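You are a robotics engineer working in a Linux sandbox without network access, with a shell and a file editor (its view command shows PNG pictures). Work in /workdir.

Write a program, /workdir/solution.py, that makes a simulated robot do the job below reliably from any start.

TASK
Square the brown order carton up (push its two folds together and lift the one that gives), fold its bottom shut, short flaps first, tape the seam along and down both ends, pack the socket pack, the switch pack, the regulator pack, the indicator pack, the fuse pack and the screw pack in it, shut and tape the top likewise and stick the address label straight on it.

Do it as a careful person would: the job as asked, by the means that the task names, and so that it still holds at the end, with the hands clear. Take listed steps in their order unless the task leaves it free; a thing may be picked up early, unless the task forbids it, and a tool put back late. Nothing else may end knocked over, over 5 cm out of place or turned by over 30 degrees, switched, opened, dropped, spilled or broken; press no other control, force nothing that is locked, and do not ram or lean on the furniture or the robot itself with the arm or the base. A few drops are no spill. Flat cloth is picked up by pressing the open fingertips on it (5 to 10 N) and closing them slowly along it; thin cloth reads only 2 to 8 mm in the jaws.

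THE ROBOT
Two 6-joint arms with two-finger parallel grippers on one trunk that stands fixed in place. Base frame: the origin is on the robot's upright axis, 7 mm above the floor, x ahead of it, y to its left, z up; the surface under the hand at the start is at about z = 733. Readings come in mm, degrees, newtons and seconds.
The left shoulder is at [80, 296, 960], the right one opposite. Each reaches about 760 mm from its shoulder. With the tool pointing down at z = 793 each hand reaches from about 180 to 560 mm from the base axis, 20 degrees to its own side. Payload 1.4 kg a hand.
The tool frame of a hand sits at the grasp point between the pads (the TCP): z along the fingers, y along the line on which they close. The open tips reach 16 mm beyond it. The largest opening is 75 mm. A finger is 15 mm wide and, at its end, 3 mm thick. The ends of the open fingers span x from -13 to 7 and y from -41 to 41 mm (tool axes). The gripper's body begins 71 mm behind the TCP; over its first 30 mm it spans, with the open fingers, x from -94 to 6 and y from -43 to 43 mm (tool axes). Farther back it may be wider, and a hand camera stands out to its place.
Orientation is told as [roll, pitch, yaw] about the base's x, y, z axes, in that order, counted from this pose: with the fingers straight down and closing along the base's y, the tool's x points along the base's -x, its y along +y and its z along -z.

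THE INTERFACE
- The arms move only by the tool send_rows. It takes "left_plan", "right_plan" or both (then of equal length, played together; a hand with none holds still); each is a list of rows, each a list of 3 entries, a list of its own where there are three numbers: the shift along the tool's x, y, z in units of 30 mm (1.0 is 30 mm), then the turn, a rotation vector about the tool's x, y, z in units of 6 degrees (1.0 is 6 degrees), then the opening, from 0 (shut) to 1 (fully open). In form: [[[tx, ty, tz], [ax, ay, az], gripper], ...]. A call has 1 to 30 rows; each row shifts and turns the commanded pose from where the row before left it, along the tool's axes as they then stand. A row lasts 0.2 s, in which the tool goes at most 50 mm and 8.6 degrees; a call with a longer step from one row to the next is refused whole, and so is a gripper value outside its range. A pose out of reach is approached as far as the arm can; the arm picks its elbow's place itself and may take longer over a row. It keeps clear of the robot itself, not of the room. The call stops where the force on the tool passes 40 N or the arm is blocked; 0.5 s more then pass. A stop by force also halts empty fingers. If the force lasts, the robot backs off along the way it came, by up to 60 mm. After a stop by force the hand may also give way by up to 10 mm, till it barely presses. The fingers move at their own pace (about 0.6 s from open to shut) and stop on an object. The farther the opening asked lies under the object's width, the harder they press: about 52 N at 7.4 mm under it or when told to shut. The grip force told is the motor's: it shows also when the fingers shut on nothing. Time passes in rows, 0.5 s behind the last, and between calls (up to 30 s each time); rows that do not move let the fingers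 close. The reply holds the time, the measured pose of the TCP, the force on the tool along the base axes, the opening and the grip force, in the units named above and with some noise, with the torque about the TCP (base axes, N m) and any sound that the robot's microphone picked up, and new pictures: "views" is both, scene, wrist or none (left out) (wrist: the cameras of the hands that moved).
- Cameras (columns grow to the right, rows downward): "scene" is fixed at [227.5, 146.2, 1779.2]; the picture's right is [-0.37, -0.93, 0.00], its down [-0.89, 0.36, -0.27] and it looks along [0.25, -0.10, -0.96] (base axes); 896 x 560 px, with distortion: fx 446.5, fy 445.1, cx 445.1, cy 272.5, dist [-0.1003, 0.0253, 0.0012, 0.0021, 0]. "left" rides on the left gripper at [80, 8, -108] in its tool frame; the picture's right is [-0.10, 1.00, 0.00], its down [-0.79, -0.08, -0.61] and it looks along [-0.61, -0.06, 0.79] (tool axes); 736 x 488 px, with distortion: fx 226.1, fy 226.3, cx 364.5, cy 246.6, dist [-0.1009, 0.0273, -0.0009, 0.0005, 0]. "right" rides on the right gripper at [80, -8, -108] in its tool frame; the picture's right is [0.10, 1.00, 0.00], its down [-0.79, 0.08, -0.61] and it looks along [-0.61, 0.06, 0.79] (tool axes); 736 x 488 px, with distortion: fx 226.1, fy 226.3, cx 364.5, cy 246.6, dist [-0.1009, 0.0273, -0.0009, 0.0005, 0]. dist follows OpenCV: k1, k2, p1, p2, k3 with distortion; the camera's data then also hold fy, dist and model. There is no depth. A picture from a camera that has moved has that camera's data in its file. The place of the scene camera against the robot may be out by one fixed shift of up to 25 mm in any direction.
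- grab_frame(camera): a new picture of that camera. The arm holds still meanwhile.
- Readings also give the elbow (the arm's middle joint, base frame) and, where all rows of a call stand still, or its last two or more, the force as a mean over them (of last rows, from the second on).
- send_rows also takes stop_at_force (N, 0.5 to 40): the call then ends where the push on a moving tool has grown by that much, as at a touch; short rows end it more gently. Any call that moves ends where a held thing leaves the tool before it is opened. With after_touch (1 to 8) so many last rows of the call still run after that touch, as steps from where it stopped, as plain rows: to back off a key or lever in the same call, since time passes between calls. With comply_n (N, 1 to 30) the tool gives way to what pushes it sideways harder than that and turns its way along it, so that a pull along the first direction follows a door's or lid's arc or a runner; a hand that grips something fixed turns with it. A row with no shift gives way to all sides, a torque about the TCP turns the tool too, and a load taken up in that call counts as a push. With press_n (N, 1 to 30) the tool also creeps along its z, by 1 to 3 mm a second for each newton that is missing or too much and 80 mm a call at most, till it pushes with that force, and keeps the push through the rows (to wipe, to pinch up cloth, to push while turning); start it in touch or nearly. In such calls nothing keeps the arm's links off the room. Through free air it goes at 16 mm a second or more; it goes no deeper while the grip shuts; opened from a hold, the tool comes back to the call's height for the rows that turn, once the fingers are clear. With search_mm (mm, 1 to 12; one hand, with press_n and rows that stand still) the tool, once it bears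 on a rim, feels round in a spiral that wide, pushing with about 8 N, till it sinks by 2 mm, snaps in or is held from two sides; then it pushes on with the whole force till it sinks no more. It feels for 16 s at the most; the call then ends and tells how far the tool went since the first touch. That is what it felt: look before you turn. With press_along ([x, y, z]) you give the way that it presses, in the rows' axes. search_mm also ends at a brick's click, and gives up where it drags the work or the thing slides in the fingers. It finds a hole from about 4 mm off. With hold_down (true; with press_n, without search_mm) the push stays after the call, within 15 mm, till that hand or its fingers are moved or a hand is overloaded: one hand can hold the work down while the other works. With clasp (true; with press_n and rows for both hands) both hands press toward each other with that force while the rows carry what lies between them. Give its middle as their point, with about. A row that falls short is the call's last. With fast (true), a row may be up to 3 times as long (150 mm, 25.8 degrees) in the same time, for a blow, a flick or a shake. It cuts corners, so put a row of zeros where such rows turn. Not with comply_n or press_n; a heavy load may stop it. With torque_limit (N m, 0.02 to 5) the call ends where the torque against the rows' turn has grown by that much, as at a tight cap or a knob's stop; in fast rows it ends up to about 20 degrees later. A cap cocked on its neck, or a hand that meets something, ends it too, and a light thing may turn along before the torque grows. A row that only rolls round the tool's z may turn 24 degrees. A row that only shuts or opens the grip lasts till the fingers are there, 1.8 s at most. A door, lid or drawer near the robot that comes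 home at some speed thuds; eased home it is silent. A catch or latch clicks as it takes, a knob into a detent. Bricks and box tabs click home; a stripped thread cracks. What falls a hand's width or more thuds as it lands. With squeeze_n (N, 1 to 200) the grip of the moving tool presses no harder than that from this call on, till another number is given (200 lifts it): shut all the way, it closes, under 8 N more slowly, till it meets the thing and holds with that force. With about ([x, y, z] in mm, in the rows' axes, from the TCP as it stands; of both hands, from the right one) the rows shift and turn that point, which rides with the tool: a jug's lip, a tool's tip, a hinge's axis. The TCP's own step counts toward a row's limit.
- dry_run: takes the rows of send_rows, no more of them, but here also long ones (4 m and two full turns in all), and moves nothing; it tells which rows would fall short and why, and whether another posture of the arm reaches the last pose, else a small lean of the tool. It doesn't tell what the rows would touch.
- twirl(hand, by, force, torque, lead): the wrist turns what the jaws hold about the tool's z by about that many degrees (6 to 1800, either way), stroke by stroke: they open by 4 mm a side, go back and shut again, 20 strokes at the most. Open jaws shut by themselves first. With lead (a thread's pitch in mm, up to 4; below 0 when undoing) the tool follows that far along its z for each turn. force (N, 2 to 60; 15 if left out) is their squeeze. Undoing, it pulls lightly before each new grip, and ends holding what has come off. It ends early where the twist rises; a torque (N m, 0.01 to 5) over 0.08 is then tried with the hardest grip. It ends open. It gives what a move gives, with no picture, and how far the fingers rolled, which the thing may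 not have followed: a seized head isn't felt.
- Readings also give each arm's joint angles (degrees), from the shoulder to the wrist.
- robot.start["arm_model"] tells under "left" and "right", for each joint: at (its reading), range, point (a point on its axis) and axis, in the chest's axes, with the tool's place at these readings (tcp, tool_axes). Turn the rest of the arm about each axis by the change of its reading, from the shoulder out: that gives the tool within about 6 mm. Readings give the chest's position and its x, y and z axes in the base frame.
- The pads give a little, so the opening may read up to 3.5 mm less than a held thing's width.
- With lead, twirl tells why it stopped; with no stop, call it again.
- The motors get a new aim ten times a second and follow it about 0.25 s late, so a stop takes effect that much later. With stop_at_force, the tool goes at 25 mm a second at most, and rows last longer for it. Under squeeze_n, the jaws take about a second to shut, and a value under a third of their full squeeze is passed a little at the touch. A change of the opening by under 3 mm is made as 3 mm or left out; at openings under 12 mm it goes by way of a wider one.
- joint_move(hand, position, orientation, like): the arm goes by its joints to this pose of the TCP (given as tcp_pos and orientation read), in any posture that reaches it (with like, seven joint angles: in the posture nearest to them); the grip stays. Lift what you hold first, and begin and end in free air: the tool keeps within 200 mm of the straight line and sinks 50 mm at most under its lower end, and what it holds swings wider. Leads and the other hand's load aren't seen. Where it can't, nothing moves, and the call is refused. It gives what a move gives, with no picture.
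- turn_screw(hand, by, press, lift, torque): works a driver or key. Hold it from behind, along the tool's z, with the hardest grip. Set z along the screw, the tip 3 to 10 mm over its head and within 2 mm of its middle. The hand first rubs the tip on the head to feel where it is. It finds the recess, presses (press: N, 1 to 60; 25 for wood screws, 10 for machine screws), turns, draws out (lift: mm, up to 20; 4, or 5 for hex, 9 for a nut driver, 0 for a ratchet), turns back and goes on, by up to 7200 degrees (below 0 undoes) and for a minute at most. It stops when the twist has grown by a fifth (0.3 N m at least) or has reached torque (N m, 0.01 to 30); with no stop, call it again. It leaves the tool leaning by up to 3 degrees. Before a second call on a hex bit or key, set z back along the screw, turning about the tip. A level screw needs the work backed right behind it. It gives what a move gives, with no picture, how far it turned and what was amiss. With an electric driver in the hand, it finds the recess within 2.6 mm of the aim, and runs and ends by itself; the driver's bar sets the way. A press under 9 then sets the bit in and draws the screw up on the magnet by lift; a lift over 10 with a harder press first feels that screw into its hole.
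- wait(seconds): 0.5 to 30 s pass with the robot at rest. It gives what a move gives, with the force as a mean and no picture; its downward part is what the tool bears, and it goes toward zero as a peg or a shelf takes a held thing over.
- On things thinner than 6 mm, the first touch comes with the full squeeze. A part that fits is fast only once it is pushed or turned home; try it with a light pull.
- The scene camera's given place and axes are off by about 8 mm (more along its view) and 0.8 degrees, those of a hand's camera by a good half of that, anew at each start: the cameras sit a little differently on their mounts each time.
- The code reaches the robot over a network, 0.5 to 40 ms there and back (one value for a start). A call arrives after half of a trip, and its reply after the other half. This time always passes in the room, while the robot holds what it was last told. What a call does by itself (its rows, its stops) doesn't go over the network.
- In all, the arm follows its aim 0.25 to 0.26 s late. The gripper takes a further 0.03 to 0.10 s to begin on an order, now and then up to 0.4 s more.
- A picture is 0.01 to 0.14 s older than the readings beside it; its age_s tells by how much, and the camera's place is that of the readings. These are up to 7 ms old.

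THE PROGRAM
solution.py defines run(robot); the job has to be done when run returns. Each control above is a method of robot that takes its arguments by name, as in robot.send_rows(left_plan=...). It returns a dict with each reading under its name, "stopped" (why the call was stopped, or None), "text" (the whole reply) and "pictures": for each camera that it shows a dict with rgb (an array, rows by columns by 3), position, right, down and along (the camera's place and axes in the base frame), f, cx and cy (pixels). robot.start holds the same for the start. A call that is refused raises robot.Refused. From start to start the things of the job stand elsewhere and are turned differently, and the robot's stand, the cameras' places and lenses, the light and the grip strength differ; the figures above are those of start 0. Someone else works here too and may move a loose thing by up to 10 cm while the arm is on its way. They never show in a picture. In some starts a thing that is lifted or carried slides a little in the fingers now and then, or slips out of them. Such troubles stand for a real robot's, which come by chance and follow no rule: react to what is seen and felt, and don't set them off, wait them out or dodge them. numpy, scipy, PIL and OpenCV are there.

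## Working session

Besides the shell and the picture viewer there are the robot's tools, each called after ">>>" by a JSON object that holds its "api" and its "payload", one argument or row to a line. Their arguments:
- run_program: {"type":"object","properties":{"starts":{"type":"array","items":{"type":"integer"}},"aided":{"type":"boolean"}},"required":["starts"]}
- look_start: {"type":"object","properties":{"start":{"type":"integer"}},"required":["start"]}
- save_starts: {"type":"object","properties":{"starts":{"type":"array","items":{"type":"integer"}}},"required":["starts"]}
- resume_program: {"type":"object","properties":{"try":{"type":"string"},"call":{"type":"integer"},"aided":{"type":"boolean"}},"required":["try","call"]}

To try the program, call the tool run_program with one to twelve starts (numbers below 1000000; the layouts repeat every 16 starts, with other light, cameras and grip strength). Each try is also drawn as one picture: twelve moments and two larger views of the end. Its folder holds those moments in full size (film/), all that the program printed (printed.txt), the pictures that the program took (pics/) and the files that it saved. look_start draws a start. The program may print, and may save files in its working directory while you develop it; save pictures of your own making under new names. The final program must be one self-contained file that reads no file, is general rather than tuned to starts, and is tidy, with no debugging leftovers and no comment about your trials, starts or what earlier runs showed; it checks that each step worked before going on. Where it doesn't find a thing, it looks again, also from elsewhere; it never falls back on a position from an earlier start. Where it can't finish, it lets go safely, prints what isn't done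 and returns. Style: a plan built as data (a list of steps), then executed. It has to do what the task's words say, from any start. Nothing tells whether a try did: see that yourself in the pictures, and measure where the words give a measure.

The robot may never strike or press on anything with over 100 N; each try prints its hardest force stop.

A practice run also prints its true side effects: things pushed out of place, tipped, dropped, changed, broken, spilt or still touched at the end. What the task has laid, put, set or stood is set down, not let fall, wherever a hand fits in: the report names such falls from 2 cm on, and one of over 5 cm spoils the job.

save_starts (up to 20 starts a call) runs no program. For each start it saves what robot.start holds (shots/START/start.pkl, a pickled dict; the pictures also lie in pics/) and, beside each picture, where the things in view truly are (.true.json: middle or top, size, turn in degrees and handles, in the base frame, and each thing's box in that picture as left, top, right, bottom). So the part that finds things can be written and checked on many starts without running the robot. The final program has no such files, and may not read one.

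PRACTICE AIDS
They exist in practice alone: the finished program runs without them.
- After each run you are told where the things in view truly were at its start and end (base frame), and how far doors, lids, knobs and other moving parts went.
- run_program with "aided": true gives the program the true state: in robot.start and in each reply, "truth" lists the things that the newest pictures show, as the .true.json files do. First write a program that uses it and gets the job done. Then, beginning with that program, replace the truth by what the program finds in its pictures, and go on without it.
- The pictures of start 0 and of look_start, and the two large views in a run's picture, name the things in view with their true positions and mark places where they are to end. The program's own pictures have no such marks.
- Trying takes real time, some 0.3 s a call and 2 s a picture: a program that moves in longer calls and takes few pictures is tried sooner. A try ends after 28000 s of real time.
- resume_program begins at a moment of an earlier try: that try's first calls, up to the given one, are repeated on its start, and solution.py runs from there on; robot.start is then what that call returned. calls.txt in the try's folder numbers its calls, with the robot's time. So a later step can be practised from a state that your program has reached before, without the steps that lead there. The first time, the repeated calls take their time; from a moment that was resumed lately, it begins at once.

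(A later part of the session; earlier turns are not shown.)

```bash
    return [vec(*place[3:]) for place in sorted(places)]


def berth(job, hand, thing, grasps, later, turns, room):
    """One of the grasps, and a free place to take the thing to, at which one of the later grasps suits."""
    scene = job.scene(thing)
    for x in berths(job, hand, thing, turns, room):
        if any(grasp_ease(job, hand, grasp, x, scene) >= 11 for grasp in later):
            for grasp in grasps[:4]:
                if grasp_ease(job, hand, grasp, x, scene) >= 9:
                    return grasp, x
    raise Trouble(f"there is no free place for the {thing.name}")


def in_the_way(job, thing):
    return gaps(work_zone(job))(thing.corners()).min() < 2


# ---------------------------------------------------------------- the tape gun

# To carry the gun, the hand's camera is on the side of the handle's end; to tape, on that of the roll.
CARRYING = [Way(vec(along, 0, 24), aim(0, pitch), grip=20) for pitch, along in ((90, 30), (78, 32), (66, 35), (55, 38))]
TAPING = [Way(vec(35, 0, 24), aim(180, 105), grip=20)]


def park_gun(job):
    """Leaves the gun beside the work, turned so that the hand can take it for taping."""
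    gun = job.world.gun
    if not in_the_way(job, gun) and usable(job, "right", gun, TAPING):
        return
    grasp, x = berth(job, "right", gun, usable(job, "right", gun, CARRYING + TAPING, least=2), TAPING,
                     (90, -90, 105, -105, 78, -78), 30)
    print('  park', x)  #DEV
    take_gun(job, grasp)
    put(job, gun, x)
    job.find(gun, job.views("right"))


def take_gun(job, grasp):
    gun = job.world.gun
    try:
        take(job, "right", gun, grasp, 200)
    finally:
        if job.gun_home is None and gun.holder:
            job.gun_home = gun.source


def return_gun(job):
    gun = job.world.gun
    if not usable(job, "right", gun, CARRYING + TAPING, job.gun_home, least=0):
        grasp, x = berth(job, "right", gun, usable(job, "right", gun, CARRYING + TAPING, least=2), CARRYING[2:3],
                         (90, -90, 78, -78), 30)
        take_gun(job, grasp)
        put(job, gun, x)
    for grasp in usable(job, "right", gun, CARRYING + TAPING, job.gun_home, least=0)[:1]:
        take_gun(job, grasp)
        put(job, gun, job.gun_home)
        job.find(gun, job.views("right"))
    if norm((gun.x - job.gun_home)[:2]) > 20 or abs(wrap(gun.x[2] - job.gun_home[2])) > 10:
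        raise Trouble("the tape gun is not back in its place")


# ---------------------------------------------------------------- the packs

PACK_SQUEEZE = 14
# Where each pack goes in the carton (across, along, over the table), and the fingers' pitch and lean there.
SLOTS = {"socket pack": (33, 16, 7, 90, 8), "switch pack": (-31, 16, 7, 90, -7),
         "regulator pack": (33, -52, 7, 67, 8), "indicator pack": (-31, -52, 7, 67, -7),
         "fuse pack": (30, 8, 49, 88, 5), "screw pack": (-28, 8, 49, 88, -4)}


def pack_grasps(pack, pitches, azimuths=(90, -90), skews=(0,), back=5):
    x, y, z = PACKS[pack.name][1]
    return [Way((z - 13) * EZ - back * heading(azimuth), aim(azimuth + skew, pitch), TIP, x if azimuth % 180 else y)
            for skew in skews for pitch in pitches for azimuth in azimuths]


def packing_grasps(pack):
    pitch = SLOTS[pack.name][3]
    return pack_grasps(pack, [pitch], back=7 if pitch < 80 else -5)


def draw_in(job, pack):
    """Pulls a pack that is out of easy reach nearer, with a fingertip on its top."""
    world, height = job.world, PACKS[pack.name][1][2]
    gap = gaps([*world.solids(pack), world.tabletop(-500, 0, -1800, 200), world.tabletop(-500, 900, -10, 400)])
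    line = (pack.pose()[0] - shoulder("left")) * (1, 1, 0)
    corners = pack.corners()
    pulls = [far * heading(bearing(-line) + turn) for far in (30, 50, 70, 90, 110) for turn in range(-90, 91, 15)]
    pulls = [pull for pull in pulls if gap(corners + pull).min() >= 12
             and gap(corners + np.linspace(pull / 4, pull, 6)[:, None]).min() >= 4]
    if not pulls:
        raise Trouble(f"the {pack.name} is hemmed in")
    pull = min(pulls, key=lambda pull: max(400, norm(line + pull)) - min(30, gap(corners + pull).min()))

    def stroke(pitch, roll):
        top = Way(pack.pose()[0] + (height + 2) * EZ + 6 * unit(pull), aim(bearing(line), pitch, roll), TIP, 0)
        return [top.but(40 * EZ - 30 * unit(line)), top.but(10 * EZ), top, top.but(force=-3 * EZ),
                top.but(pull / 8, force=unit(pull) - 3 * EZ), top.but(pull, force=unit(pull) - 3 * EZ),
                top.but(pull), top.but(pull + 45 * EZ)]

    options = [(pitch, roll) for pitch in (60, 50, 42, 35, 30) for roll in (0, 90, -90)]
    job.travel(left=job.easiest("left", stroke, options)[0].but(grip=75))
    job.find(pack, job.views("left"))
    ways = job.easiest("left", stroke, options)
    if norm(ways[0].point - job.left.goal.point) > 20:
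        raise Trouble(f"the {pack.name} lies elsewhere now")
    job.travel(left=ways[0])
    job.move(10, left=ways[1:])
    pack.x[:2] += pull[:2]
    job.jaws("left", 75)
    job.find(pack, job.views("left"))


def ready(job, pack):
    """Sees to it that the pack lies beside the work, where the hand can take it for packing."""
    for _ in range(5):
        if not in_the_way(job, pack) and usable(job, "left", pack, packing_grasps(pack)):
            return
        grasps = usable(job, "left", pack, pack_grasps(pack, (85, 70, 58, 48), (90, -90, 0, 180))
                        + pack_grasps(pack, (70, 58, 48), skews=(12, -12)))
        if not grasps:
            print('  draw', pack.name, pack.x)  #DEV
            draw_in(job, pack)
            continue
        grasp, x = berth(job, "left", pack, grasps, packing_grasps(pack), (-90, 90, 0, 180), 28)
        print('  stage', pack.name, pack.x, x)  #DEV
        take(job, "left", pack, grasp, PACK_SQUEEZE)
        put(job, pack, x)
    raise Trouble(f"the {pack.name} is out of reach")


def gather_packs(job, only_in_the_way):
    for pack in sorted(job.world.things[3:], key=lambda pack: norm(pack.pose()[0] - shoulder("left"))):
        if in_the_way(job, pack) or not only_in_the_way:
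            ready(job, pack)


def stow(job, name):
    world = job.world
    pack, carton = next(pack for pack in world.packs if pack.name == name), world.carton
    across, along, height, _, lean = SLOTS[name]
    if pack not in world.things:
        return
    place_carton(job, packing_place(job), 30, 10, False)
    ready(job, pack)
    grasp = usable(job, "left", pack, packing_grasps(pack))[0]
    take(job, "left", pack, grasp, PACK_SQUEEZE)
    axes = rot(EY, -lean) @ rot(EZ, 0 if grasp.R[1, 0] > 0 else 180)

    def way(up, share):
        return pack.seat().but(grip=0).on(vec(share * across, along, height + 25 * abs(cs(lean)[1]) + up), axes).on(*carton.pose())

    job.travel(left=way(205, .5), right=job.gaze("right", carton.pose()[0]))
    views = job.views(*HANDS)
    gauge_seat(job, pack, views)
    before = carton.x.copy()
    job.find(carton, views)
    if abs(carton.x - before)[:3].max() > 20:
        raise Trouble("the carton stands elsewhere now")
    ways = [way(180, .5), way(90, .75), way(52, 1), way(3, 1), way(-2, 1)]
    print('  slot', [round(job.ease('left', [w], job.scene())) for w in ways], round(job.left.slack(way(205, .5))), job.left.joints(ways[-1]).round())  #DEV
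    job.move(12, left=ways)
    release(job, pack, 7)
    world.things.remove(pack)
    job.move(16, left=[way.but(grip=None) for way in ways[2::-1]] + [ways[0].but(25 * EZ, grip=75)])
    peek(job, *HANDS)  #DEV
E
cat > src/g_carton.py <<'E'


# ---------------------------------------------------------------- squaring the carton up

FLAT_MIDDLE = vec(0, -75, 0)


def is_flat(world):
    return world.stance == LYING and world.carton.x[3] < 25


def flat_path(job):
    """The places through which the flat carton slides to where it is squared up, clear of the board."""
    world = job.world
    origin, axes = world.carton.pose()
    start, end = origin + axes @ FLAT_MIDDLE, job.station + 70 * EY + FLAT_MIDDLE
    foot, facing = world.board.pose()
    path = []
    for t in np.linspace(0, 1, 9):
        yaw = wrap(world.carton.x[2]) * (1 - t)
        x = vec(*(start + t * (end - start) - rot(EZ, yaw) @ FLAT_MIDDLE)[:2], yaw, 2)
        x[:2] -= facing[:2, 0] * max(0, ((world.carton.corners(x) - foot) @ facing[:, 0]).max() + 25) * (0 < t < 1)
        path.append(x)
    return path


def work_zone(job):
    """Shapes that cover all that the carton and the hands sweep over, low on the table."""
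    zone = [job.station + block(-170, 150, -275, 275)]
    return zone + [job.world.carton.corners(x) for x in (flat_path(job) if is_flat(job.world) else [None])]


def slide_flat(job):
    """Slides the flat carton to the station under two fingertips."""
    world, carton = job.world, job.world.carton
    for _ in range(5):
        job.find(carton)
        path = flat_path(job)
        if norm((path[0] - path[-1])[:2]) < 15 and abs(path[0][2]) < 6:
            return
        if any(in_the_way(job, thing) for thing in (world.gun, *world.packs)):
            park_gun(job)
            gather_packs(job, True)
            continue
        path = [x for x in path if abs(x[2] - path[0][2]) < 80]
        spots = sorted((vec(0, 35, 9), vec(0, -185, 9)), key=lambda spot: -spot[1] * cs(path[len(path) // 2][2])[0])

        def stroke(hand, spot, pitch, turn):
            points = [origin + axes @ spot for origin, axes in map(world.pose, path)]
            ways = [Way(point, aim(bearing(point - shoulder(hand)) - SIDE[hand] * turn, pitch), PAD, 0,
                        1.4 * unit(point - last) - 4 * EZ) for last, point in zip(points[:1] + points, points)]
            first, last = (way.but(force=NOTHING) for way in (ways[0], ways[-1]))
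            return [first.but(45 * EZ), first, *ways, last, last.but(45 * EZ)]

        strokes = {hand: job.easiest(hand, partial(stroke, hand, spot), itertools.product((62, 52, 44, 38), (15, 0)))
                   for hand, spot in zip(HANDS, spots)}
        job.travel(**{hand: ways[0] for hand, ways in strokes.items()})
        job.move(12, **strokes)
        carton.x = path[-1]
    raise Trouble("the flat carton does not slide")


def square_up(job):
    """Pushes the two folds together, lifts the right one, and bends the creases past square."""
    carton = job.world.carton
    if is_flat(job.world):
        slide_flat(job)
    pose = carton.pose()
    back = vec(0, 13, 15)

    def left(u, z, push=0):
        return Way(vec(0, u, z), rot(EX, -36) @ tool(vec(.1, 0, -1), -EX), TIP, 0,
                   -push * EY - (z < 3) * (1 + .1 * push) * EZ).on(*pose)

    def right(u, z, push=0, against=115, lean=20, out=.1):
        return Way(vec(0, u, z), rot(EX, lean) @ tool(vec(out, 0, -1), -EX), back, 20,
                   push * unit(vec(0, against - u, 4 - z))).on(*pose)

    def span():
        return norm(job.left.point() - job.right.point())

    if is_flat(job.world):
        job.travel(left=left(127, 60), right=right(-274, 60))
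        job.move(15, left=left(123, 2), right=right(-271, 7))
        job.move(5, left=left(119, 2, 5), right=right(-262, 7, 5))
        job.move(8, right=right(-250, 70, 5))
        flat = span()
        for push in range(9, 28, 3):
            job.move(5, left=left(118, 2, push), right=right(-250, 70, push))
            print('   push', push, round(flat, 1), round(span(), 1), angles())  #DEV
            if span() < 335:
                raise Trouble("a finger slid off the carton's fold")
            if span() < flat - 5:
                break
        else:
            raise Trouble("the carton does not open")
        carton.x[3] = 25
    elif carton.x[3] < 65:
        c, s = cs(carton.x[3])
        job.travel(left=left(135, 60), right=right(-130 - 150 * c, 150 * s + 50, lean=25))
        job.move(10, left=left(121, 2), right=right(-120 - 150 * c, 150 * s + 2, lean=25))
    shift = 0
    if carton.x[3] < 65:
        for opening, shift, z in ((35, 5, 2), (55, 5, 2), (65, -5, 14), (80, -35, 14), (95, -65, 14)):
            c, s = cs(opening)
            if opening > carton.x[3]:
                job.move(8, left=left(115 + shift - (z - 2) * c / s, z, 2 / s),
                         right=right(shift - 110 - 150 * c, 150 * s + 2, 2 / s, shift + 110, 2.5 + opening / 2, .2))
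        job.move(right=job.right.goal.but(force=-4 * EZ), left=job.left.goal.but(force=NOTHING))
        job.move(15, left=[left(shift + 141, 18), left(shift + 176, 94), left(shift + 256, 144)])
    else:
        c, s = cs(carton.x[3])
        top = right(-103 - 150 * c, 150 * s + 7, lean=50, out=.2)
        job.travel(right=top.but(40 * EZ))
        job.move(10, right=[top, top.but(force=-4 * EZ)])
    for opening, push in ((105, 4), (115, 3), (125, 3), (135, 2.5), (142, 2.5), (125, 1.5), (110, 1), (95, 0)):
        c, s = cs(opening)
        job.move(8, right=right(shift - 110 - 150 * c, 150 * s + 6, lean=50, out=.2).but(force=-push * EZ))
        print('   over', opening, angles())  #DEV
    job.move(right=job.right.goal.but(50 * EZ))
    job.world.stand(LYING, carton.x[:3] + shift * pose[1][:, 1])
    job.find(carton)
    if abs(carton.x[3] - 90) > 12:
        raise Trouble("the carton does not stand square")


# ---------------------------------------------------------------- turning and shifting the carton

# For each stance: the clasp's height, how far the carton reaches beyond it, and where its middle ends up.
CLASPS = {LYING: (WIDE, 128.5), UPTURNED: (100, WIDE), TIPPED: (WIDE, 85)}


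def roll_over(job, stance):
    """Clasps the end walls between both hands and gives the carton a quarter turn away from the robot."""
    world, carton = job.world, job.world.carton
    if world.stance > stance:
        return
    height, beyond = CLASPS[stance]
    start, end = carton.x[:3].copy(), job.station

    def clasp(turn, up=0, push=0, gap=0):
        c, s = cs(turn)
        origin, axes = world.pose(start + (end - start) * turn / 90)
        way = vec(cs(10 + turn)[0], 0, -cs(10 + turn)[1])
        return {hand: Way(side * (LONG + gap) * EY + (height * c + beyond * s + up) * EZ,
                          tool(way * cs(12)[1] - side * EY * cs(12)[0], -way), PAD, 52, -side * push * EY).on(origin, axes)
                for hand, side in SIDE.items()}

    def follow(speed, *clasps):
        job.move(speed, 4, **{hand: [ways[hand] for ways in clasps] for hand in HANDS})

    job.travel(**clasp(0, gap=35))
    follow(8, clasp(0, gap=-2), clasp(0, push=7))
    if abs(norm(job.left.point() - job.right.point()) - 2 * LONG) > 15:
        raise Trouble("the hands missed the carton's end walls")
    follow(10, *(clasp(turn, 18, 7) for turn in range(0, 91, 15)))
    world.stand(stance + 1, end)
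    follow(5, clasp(90, push=7), clasp(90))
    follow(10, clasp(90, gap=35))
    job.find(carton)


def tape_place(job):
    return vec(job.station[0], .4 * job.station[1] - 15, 57)


def packing_place(job):
    return vec(job.station[0] - 15, 110, 0)


def place_carton(job, goal, near=12, straight=5, look=True):
    """Slides and turns the standing carton, pinched between a fingertip of each hand."""
    world, carton = job.world, job.world.carton
    for _ in range(6):
        start = carton.x[:3].copy()
        if norm((goal - start)[:2]) < near and abs(goal[2] - start[2]) < straight:
            return
        share = (30 - start[2]) / (goal[2] - start[2] + 1e-6)
        end = start + (goal - start) * (share if 0 < share < 1 and abs(start[2] - 30) > 8 < abs(goal[2] - 30) else 1)
        out, half = (EY, LONG) if start[2] + end[2] < 60 else (EX, WIDE)

        def pinch(hand, pitch, azimuth):
            def way(t, off, push=0, up=0):
                origin, axes = world.pose(start + (end - start) * t)
                normal = SIDE[hand] * axes @ out
                point = origin + (half + 3 + off) * normal + (rim(world) - 18 + up) * EZ
                toward = bearing(point - shoulder(hand))
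                return Way(point, aim(toward + azimuth * wrap(bearing(-normal) - toward), pitch), TIP, 0, -push * normal)

            return [way(0, 30), way(0, 0), *(way(t, 0, 4) for t in np.linspace(0, 1, 5)), way(1, 0), way(1, 30)]

        ways = {hand: job.easiest(hand, partial(pinch, hand), itertools.product((15, 28, 40), (.7, .55, .85, .4)))
                for hand in HANDS}
        job.travel(**{hand: ways[hand][0] for hand in HANDS})
        job.move(8, 4, **ways)
        carton.x[:3] = end
        job.find(carton)
    raise Trouble("the carton does not go to its place")


def bring_carton(job, place):
    place_carton(job, place(job))


# ---------------------------------------------------------------- folding the flaps

def rim(world):
    return UPRIGHT_RIM if world.stance == UPRIGHT else UPTURNED_RIM


def fold_flaps(job, short):
    """Bends two facing flaps in together, each hand pushing as hard as its flap needs, and holds them
    there until the creases have set."""
    carton = job.world.carton
    first, out, half, height = (4, EY, LONG, rim(job.world)) if short else (6, EX, WIDE, rim(job.world) + BOARD)
    last = 88 if not short else 138 if job.world.stance == UPRIGHT else 150
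    origin, axes = carton.pose()

    def way(hand, fold, push=0, off=0):
        (c, s), outward = cs(fold), SIDE[hand] * out
        normal, (level, down) = outward * c + EZ * s, cs(30 + .27 * fold)
        R = (tool(.15 * EX - outward * level - EZ * down, outward) if short
             else aim({"left": -95, "right": 55}[hand] - carton.x[2], 30 + .1 * fold))
        point = outward * (half - BOARD / 2) + height * EZ + 58 * (EZ * c - outward * s) + (5 + off) * normal
        return Way(point, R, TIP, 0, -push * normal).on(origin, axes)

    def reached(hand):
        tip = (job.arm[hand].point() - origin) @ axes
        return bearing((tip[2] - height, half - BOARD / 2 - SIDE[hand] * tip @ out)) + 5

    fold, push = 10, dict.fromkeys(HANDS, 3 if short else 5)
    job.travel(**{hand: way(hand, 0, off=28) for hand in HANDS})
    job.move(10, **{hand: way(hand, 0) for hand in HANDS})
    for _ in range(30):
        job.move(6, **{hand: way(hand, fold, push[hand]) for hand in HANDS})
        lag = {hand: fold - reached(hand) for hand in HANDS}
        trace('fold', fold, *push.values(), *lag.values())  #DEV
        push = {hand: np.clip(push[hand] + .15 * lag[hand], 0, 12) for hand in HANDS}
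        if max(lag.values()) < 7:
            if fold == last:
                break
            fold = min(last, fold + 12)
    else:
        raise Trouble("a flap does not give")
    job.move(5, **{hand: way(hand, last + 2 * (not short), push[hand] if short else 12) for hand in HANDS})
    print('   held', vec(*push.values()), vec(*map(reached, HANDS)), angles())  #DEV
    job.wait(30)
    job.move(10, **{hand: [way(hand, last - 25, 1), *(way(hand, fold) for fold in range(last - 45, 35, -20)),
                           way(hand, 40, off=30)] for hand in HANDS})
    carton.x[first:first + 2] = 90 if short else 55
    job.find(carton)
    if carton.x[first:first + 2].min() < (65 if short else 35):
        raise Trouble("a flap sprang back")


# ---------------------------------------------------------------- taping

ROLLER = vec(233, -33, 30)


def tape_seam(job):
    """Holds the long flaps shut with the left hand and rolls tape up one end, along the seam and down the other."""
    world, carton, gun = job.world, job.world.carton, job.world.gun
    top = rim(world) + 2 * BOARD

    def roller(along, up, lean, push=NOTHING, across=0):
        c, s = cs(lean)
        seat, axes = gun.seat(), np.array([(0, -s, -c), (0, -c, s), (-1, 0, 0)]).T
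        return Way(vec(across, along, top + up), axes @ seat.R, (ROLLER - seat.p) @ seat.R, 0, push).on(*carton.pose())

    def roll(stops, push):
        origin, axes = carton.pose()
        across = 0
        for along, up, lean in stops:
            off = (job.right.point() - origin) @ axes - (0, along, top + up)
            across = np.clip(across - .5 * off[0], -10, 10)
            give = abs(unit(push)) * np.clip(off, -9, 9)
            job.move(5, 2, right=roller(along + give[1], up + give[2], lean, push, across))
            trace('roll', along, up, *((job.right.point() - origin) @ axes - (0, along, top + up)))  #DEV
            if abs((job.right.point() - origin) @ axes - (0, along, top + up)).max() > 25:
                raise Trouble("the roller left the seam")

    def astride(up, grip, push):
        return Way(vec(0, 20, top + 2 + up), aim(-90, 37), PAD, grip, -push * EZ).on(*carton.pose())

    def aside(along, azimuth, pitch, twist):
        way = Way(vec(60, along, top + 2), aim(azimuth - carton.x[2], pitch, twist), TIP, 0).on(*carton.pose())
        return [way.but(25 * EZ), way, way.but(force=-12 * EZ)]

    place_carton(job, tape_place(job), 18, 6)
    park_gun(job)
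    take_gun(job, TAPING[0])
    job.travel(left=job.gaze("left", carton.pose()[0] + top * EZ), right=roller(-165, 0, 8))
    views = job.views(*HANDS)
    gauge_seat(job, gun, views)
    before = carton.x.copy()
    job.find(carton, views[:1])
    if abs(carton.x - before)[:3].max() > 15:
        raise Trouble("the carton stands elsewhere now")
    carton.x = before
    job.travel(left=astride(85, 75, 0))
    job.move(8, left=[astride(35, 75, 0), astride(22, 60, 4), astride(10, 52, 8), astride(0, 49, 14)])
    print('   shut', job.left.point() - job.left.goal.point, angles())  #DEV
    if abs(job.left.point()[2] - job.left.goal.point[2]) > 10:
        raise Trouble("the long flaps do not shut")

    job.heard, wall = "", LONG + 13
    job.move(10, right=roller(-140, -45, 12))
    job.move(5, 2, right=roller(-wall, -45, 12, EY))
    roll([(-wall, up, 12) for up in (-45, -35, -25, -15, -10)], 4.5 * EY)
    job.move(5, 2, right=[roller(-wall, -10, 12), roller(-129, 8, 12), roller(-118, 19, 12), roller(-96, 18, 12),
                          roller(-96, 13, 12, -EZ)])
    roll([(along, 13, 17 + along / 20) for along in range(-96, -20, 6)], -5 * EZ)
    job.move(10, left=[astride(0, 49, 0), astride(25, 0, 0).but(20 * carton.pose()[1][:, 1])])
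    hold = job.easiest("left", aside, [(20, -80, 35, -90), (50, -90, 35, -90), (70, -95, 35, -90)])
    job.move(12, left=hold)
    roll([(along, 13, 22 + .27 * along) for along in range(-15, 100, 6)], -5 * EZ)
    job.move(5, 2, right=[roller(100, 13, 50), roller(118, 20, 53), roller(132, 8, 56), roller(132, -12, 56),
                          roller(wall, -12, 56, -EY)])
    roll([(wall, up, 56) for up in range(-12, -50, -6)], -4.5 * EY)
    job.move(5, 2, right=[roller(wall, -48, 48, -2 * EY), roller(wall + 1, -48, 40, -2 * EY), roller(wall + 5, -48, 34),
                          roller(150, -40, 40), roller(150, 45, 40)])
    rips, cut = job.heard.count("rip,") + job.heard.count("rip\n"), "snap" in job.heard
    print('   tape', rips, cut)  #DEV
    job.move(12, left=[hold[1], hold[0].but(30 * EZ)])
    carton.x[6:] = 90
    job.go_home("left")
    put(job, gun, gun.source)
    job.find(carton)
    if carton.x[6:].min() < 75 or not cut:
        raise Trouble("the tape does not hold the flaps")
E
cat > src/h_plan.py <<'E'


# ---------------------------------------------------------------- the label

LABEL_SPOT = vec(28, 0, UPRIGHT_RIM + 2 * BOARD)


def label_place(job):
    """The first place to the left at which the carton leaves the tape gun's own place free."""
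    gun, carton = job.world.gun, job.world.carton
    gap = gaps([gun.corners(job.gun_home)])
    places = [vec(job.station[0], y, 0, *carton.x[3:]) for y in range(0, 161, 20)]
    return max(places, key=lambda x: min(45, gap(carton.corners(x)).min()))[:3]


def stick_label(job):
    world, carton, feeder = job.world, job.world.carton, job.world.feeder

    def peel(pitch, twist):
        return [Way(vec(along - 57, 0, 75.5 + up), aim(0, pitch, twist), TIP, grip).on(*feeder.pose())
                for along, up, grip in ((-45, 45, 75), (-25, 0, 10 + pitch), (17, 0, 10 + pitch), (17, 5, 0), (15, 15, 0),
                                        (10, 25, 0), (0, 35, 0), (-15, 50, 0), (-25, 70, 0), (-25, 150, 0))]

    def held(along, up, grip=0):
        return Way(LABEL_SPOT + (0, along - 38, up), aim(90, 30, twist), TIP, grip).on(*carton.pose())

    def finger(along, up, push=0):
        return Way(LABEL_SPOT + (0, along - 38, up), aim(-50, 50), PAD, 0, -push * EZ).on(*carton.pose())

    def dab(along, push):
        return [finger(along, 16), finger(along, 1), finger(along, 1, push)]

    twist = 90
    options = [(pitch, twist) for pitch in (20, 28, 36, 44)]
    job.travel(right=job.easiest("right", peel, options)[0])
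    job.find(feeder, job.views("right"))
    ways = job.easiest("right", peel, options)
    job.move(8, right=ways[:3])
    job.jaws("right", 0)
    job.move(5, right=ways[3:])
    job.travel(left=job.gaze("left", carton.pose()[0]), right=held(0, 130))
    peek(job, *HANDS)  #DEV
    job.move(8, right=held(0, 8))
    peek(job, *HANDS)  #DEV
    job.travel(left=finger(70, 40))
    job.move(6, left=dab(70, 5) + dab(70, 5)[1::-1] + dab(45, 8))
    job.jaws("right", 11)
    job.move(4, right=held(-60, 8, 11))
    job.move(right=held(-90, 50, 11))
    for last, along in zip((45, 25, 5, -10), (25, 5, -10, 88)):
        job.move(8, left=dab(last, 5)[1::-1] + dab(along, 5))
    job.move(12, left=[finger(88, 1), finger(88, 50)])
    job.find(carton)


# ---------------------------------------------------------------- the plan

def station(job):
    return job.station


def closing(end):
    return [(f"set the carton for the {end} flaps", bring_carton, station),
            (f"fold the short {end} flaps", fold_flaps, True),
            (f"turn the carton for the {end} seam", bring_carton, tape_place),
            (f"fold the long {end} flaps", fold_flaps, False),
            (f"tape the {end} seam", tape_seam)]


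def make_plan():
    return [("survey the table", survey),
            ("move the tape gun aside", park_gun),
            ("move the packs aside", gather_packs, True),
            ("slide the flat carton to the middle", slide_flat),
            ("bring the packs within reach", gather_packs, False),
            ("square the carton up", square_up),
            ("stand the carton bottom up", roll_over, LYING),
            *closing("bottom"),
            ("set the carton straight", bring_carton, station),
            ("tip the carton on its side", roll_over, UPTURNED),
            ("stand the carton on its bottom", roll_over, TIPPED),
            *((f"pack the {name}", stow, name) for name in PACKS),
            *closing("top"),
            ("set the carton for the label", bring_carton, label_place),
            ("put the tape gun back", return_gun),
            ("stick the address label on", stick_label),
            ("take the hands away", Job.go_home, *HANDS)]


def let_go(job):
    """After some trouble: eases off, backs away, sets down what is held and looks at everything anew."""
    world = job.world
    held = {thing.holder.hand: thing for thing in world.things if thing.holder}
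    for hand, thing in list(held.items()):
        if job.arm[hand].width < thing.grasp.grip - 8:
            part_with(held.pop(hand))
    job.move(**{hand: arm.goal.but(force=NOTHING, grip=arm.width + 15 if hand not in held and arm.width > arm.grip + 5 else None)
                for hand, arm in job.arm.items()})
    job.move(15, **{hand: arm.goal.but(25 * EZ - 35 * arm.goal.R[:, 2] * (hand not in held)) for hand, arm in job.arm.items()})
    for thing in held.values():
        put(job, thing, thing.source)
    views = job.behold(world.carton) + job.overview()
    for thing in world.things:
        world.find(thing, views)


def carry_out(job, step):
    _, action, *arguments = step
    for _ in range(TRIES):
        try:
            action(job, *arguments)
            return True
        except Trouble as trouble:
            print(f"{step[0]}: {trouble}")
        try:
            let_go(job)
        except Trouble as trouble:
            print(f"letting go: {trouble}")
    return False


TRIES = 4


def run(robot):
    job, plan = Job(robot), make_plan()
    for i, step in enumerate(plan):
        if not carry_out(job, step):
            print("Not done:", "; ".join(title for title, *_ in plan[i:]))
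            return
E
python3 - <<'E'
def sub(f,a,b):
    s=open(f).read(); assert s.count(a)>=1,(f,a); open(f,'w').write(s.replace(a,b,1))
sub('/workdir/src/d_world.py',"            view.balance(self.grey[view.arm.hand], self.limits)\n","            view.balance(self.grey[view.arm.hand], self.limits)\n        return views\n")
sub('/workdir/src/c_see.py',"self.holder, self.grasp, self.halo = None, None, 0.0","self.holder, self.grasp, self.source, self.halo = None, None, None, 0.0")
E
mkdir -p my/old/v1; mv my/e[0-9]*.py my/an*.py my/core.py my/dev.py my/mk.py my/mock.py my/bot*.py my/t[1235-7].py my/tp.py my/old/v1/ ; ls my
```

```text
all16.png
board.png
cal0.py
cam.py
kin.py
last.sh
lay.py
m.png
m10.pkl
m2.pkl
m2.png
m5.pkl
mont.py
o10.txt
o2.txt
o5.txt
off.py
old
ortho16.png
t4.py
```

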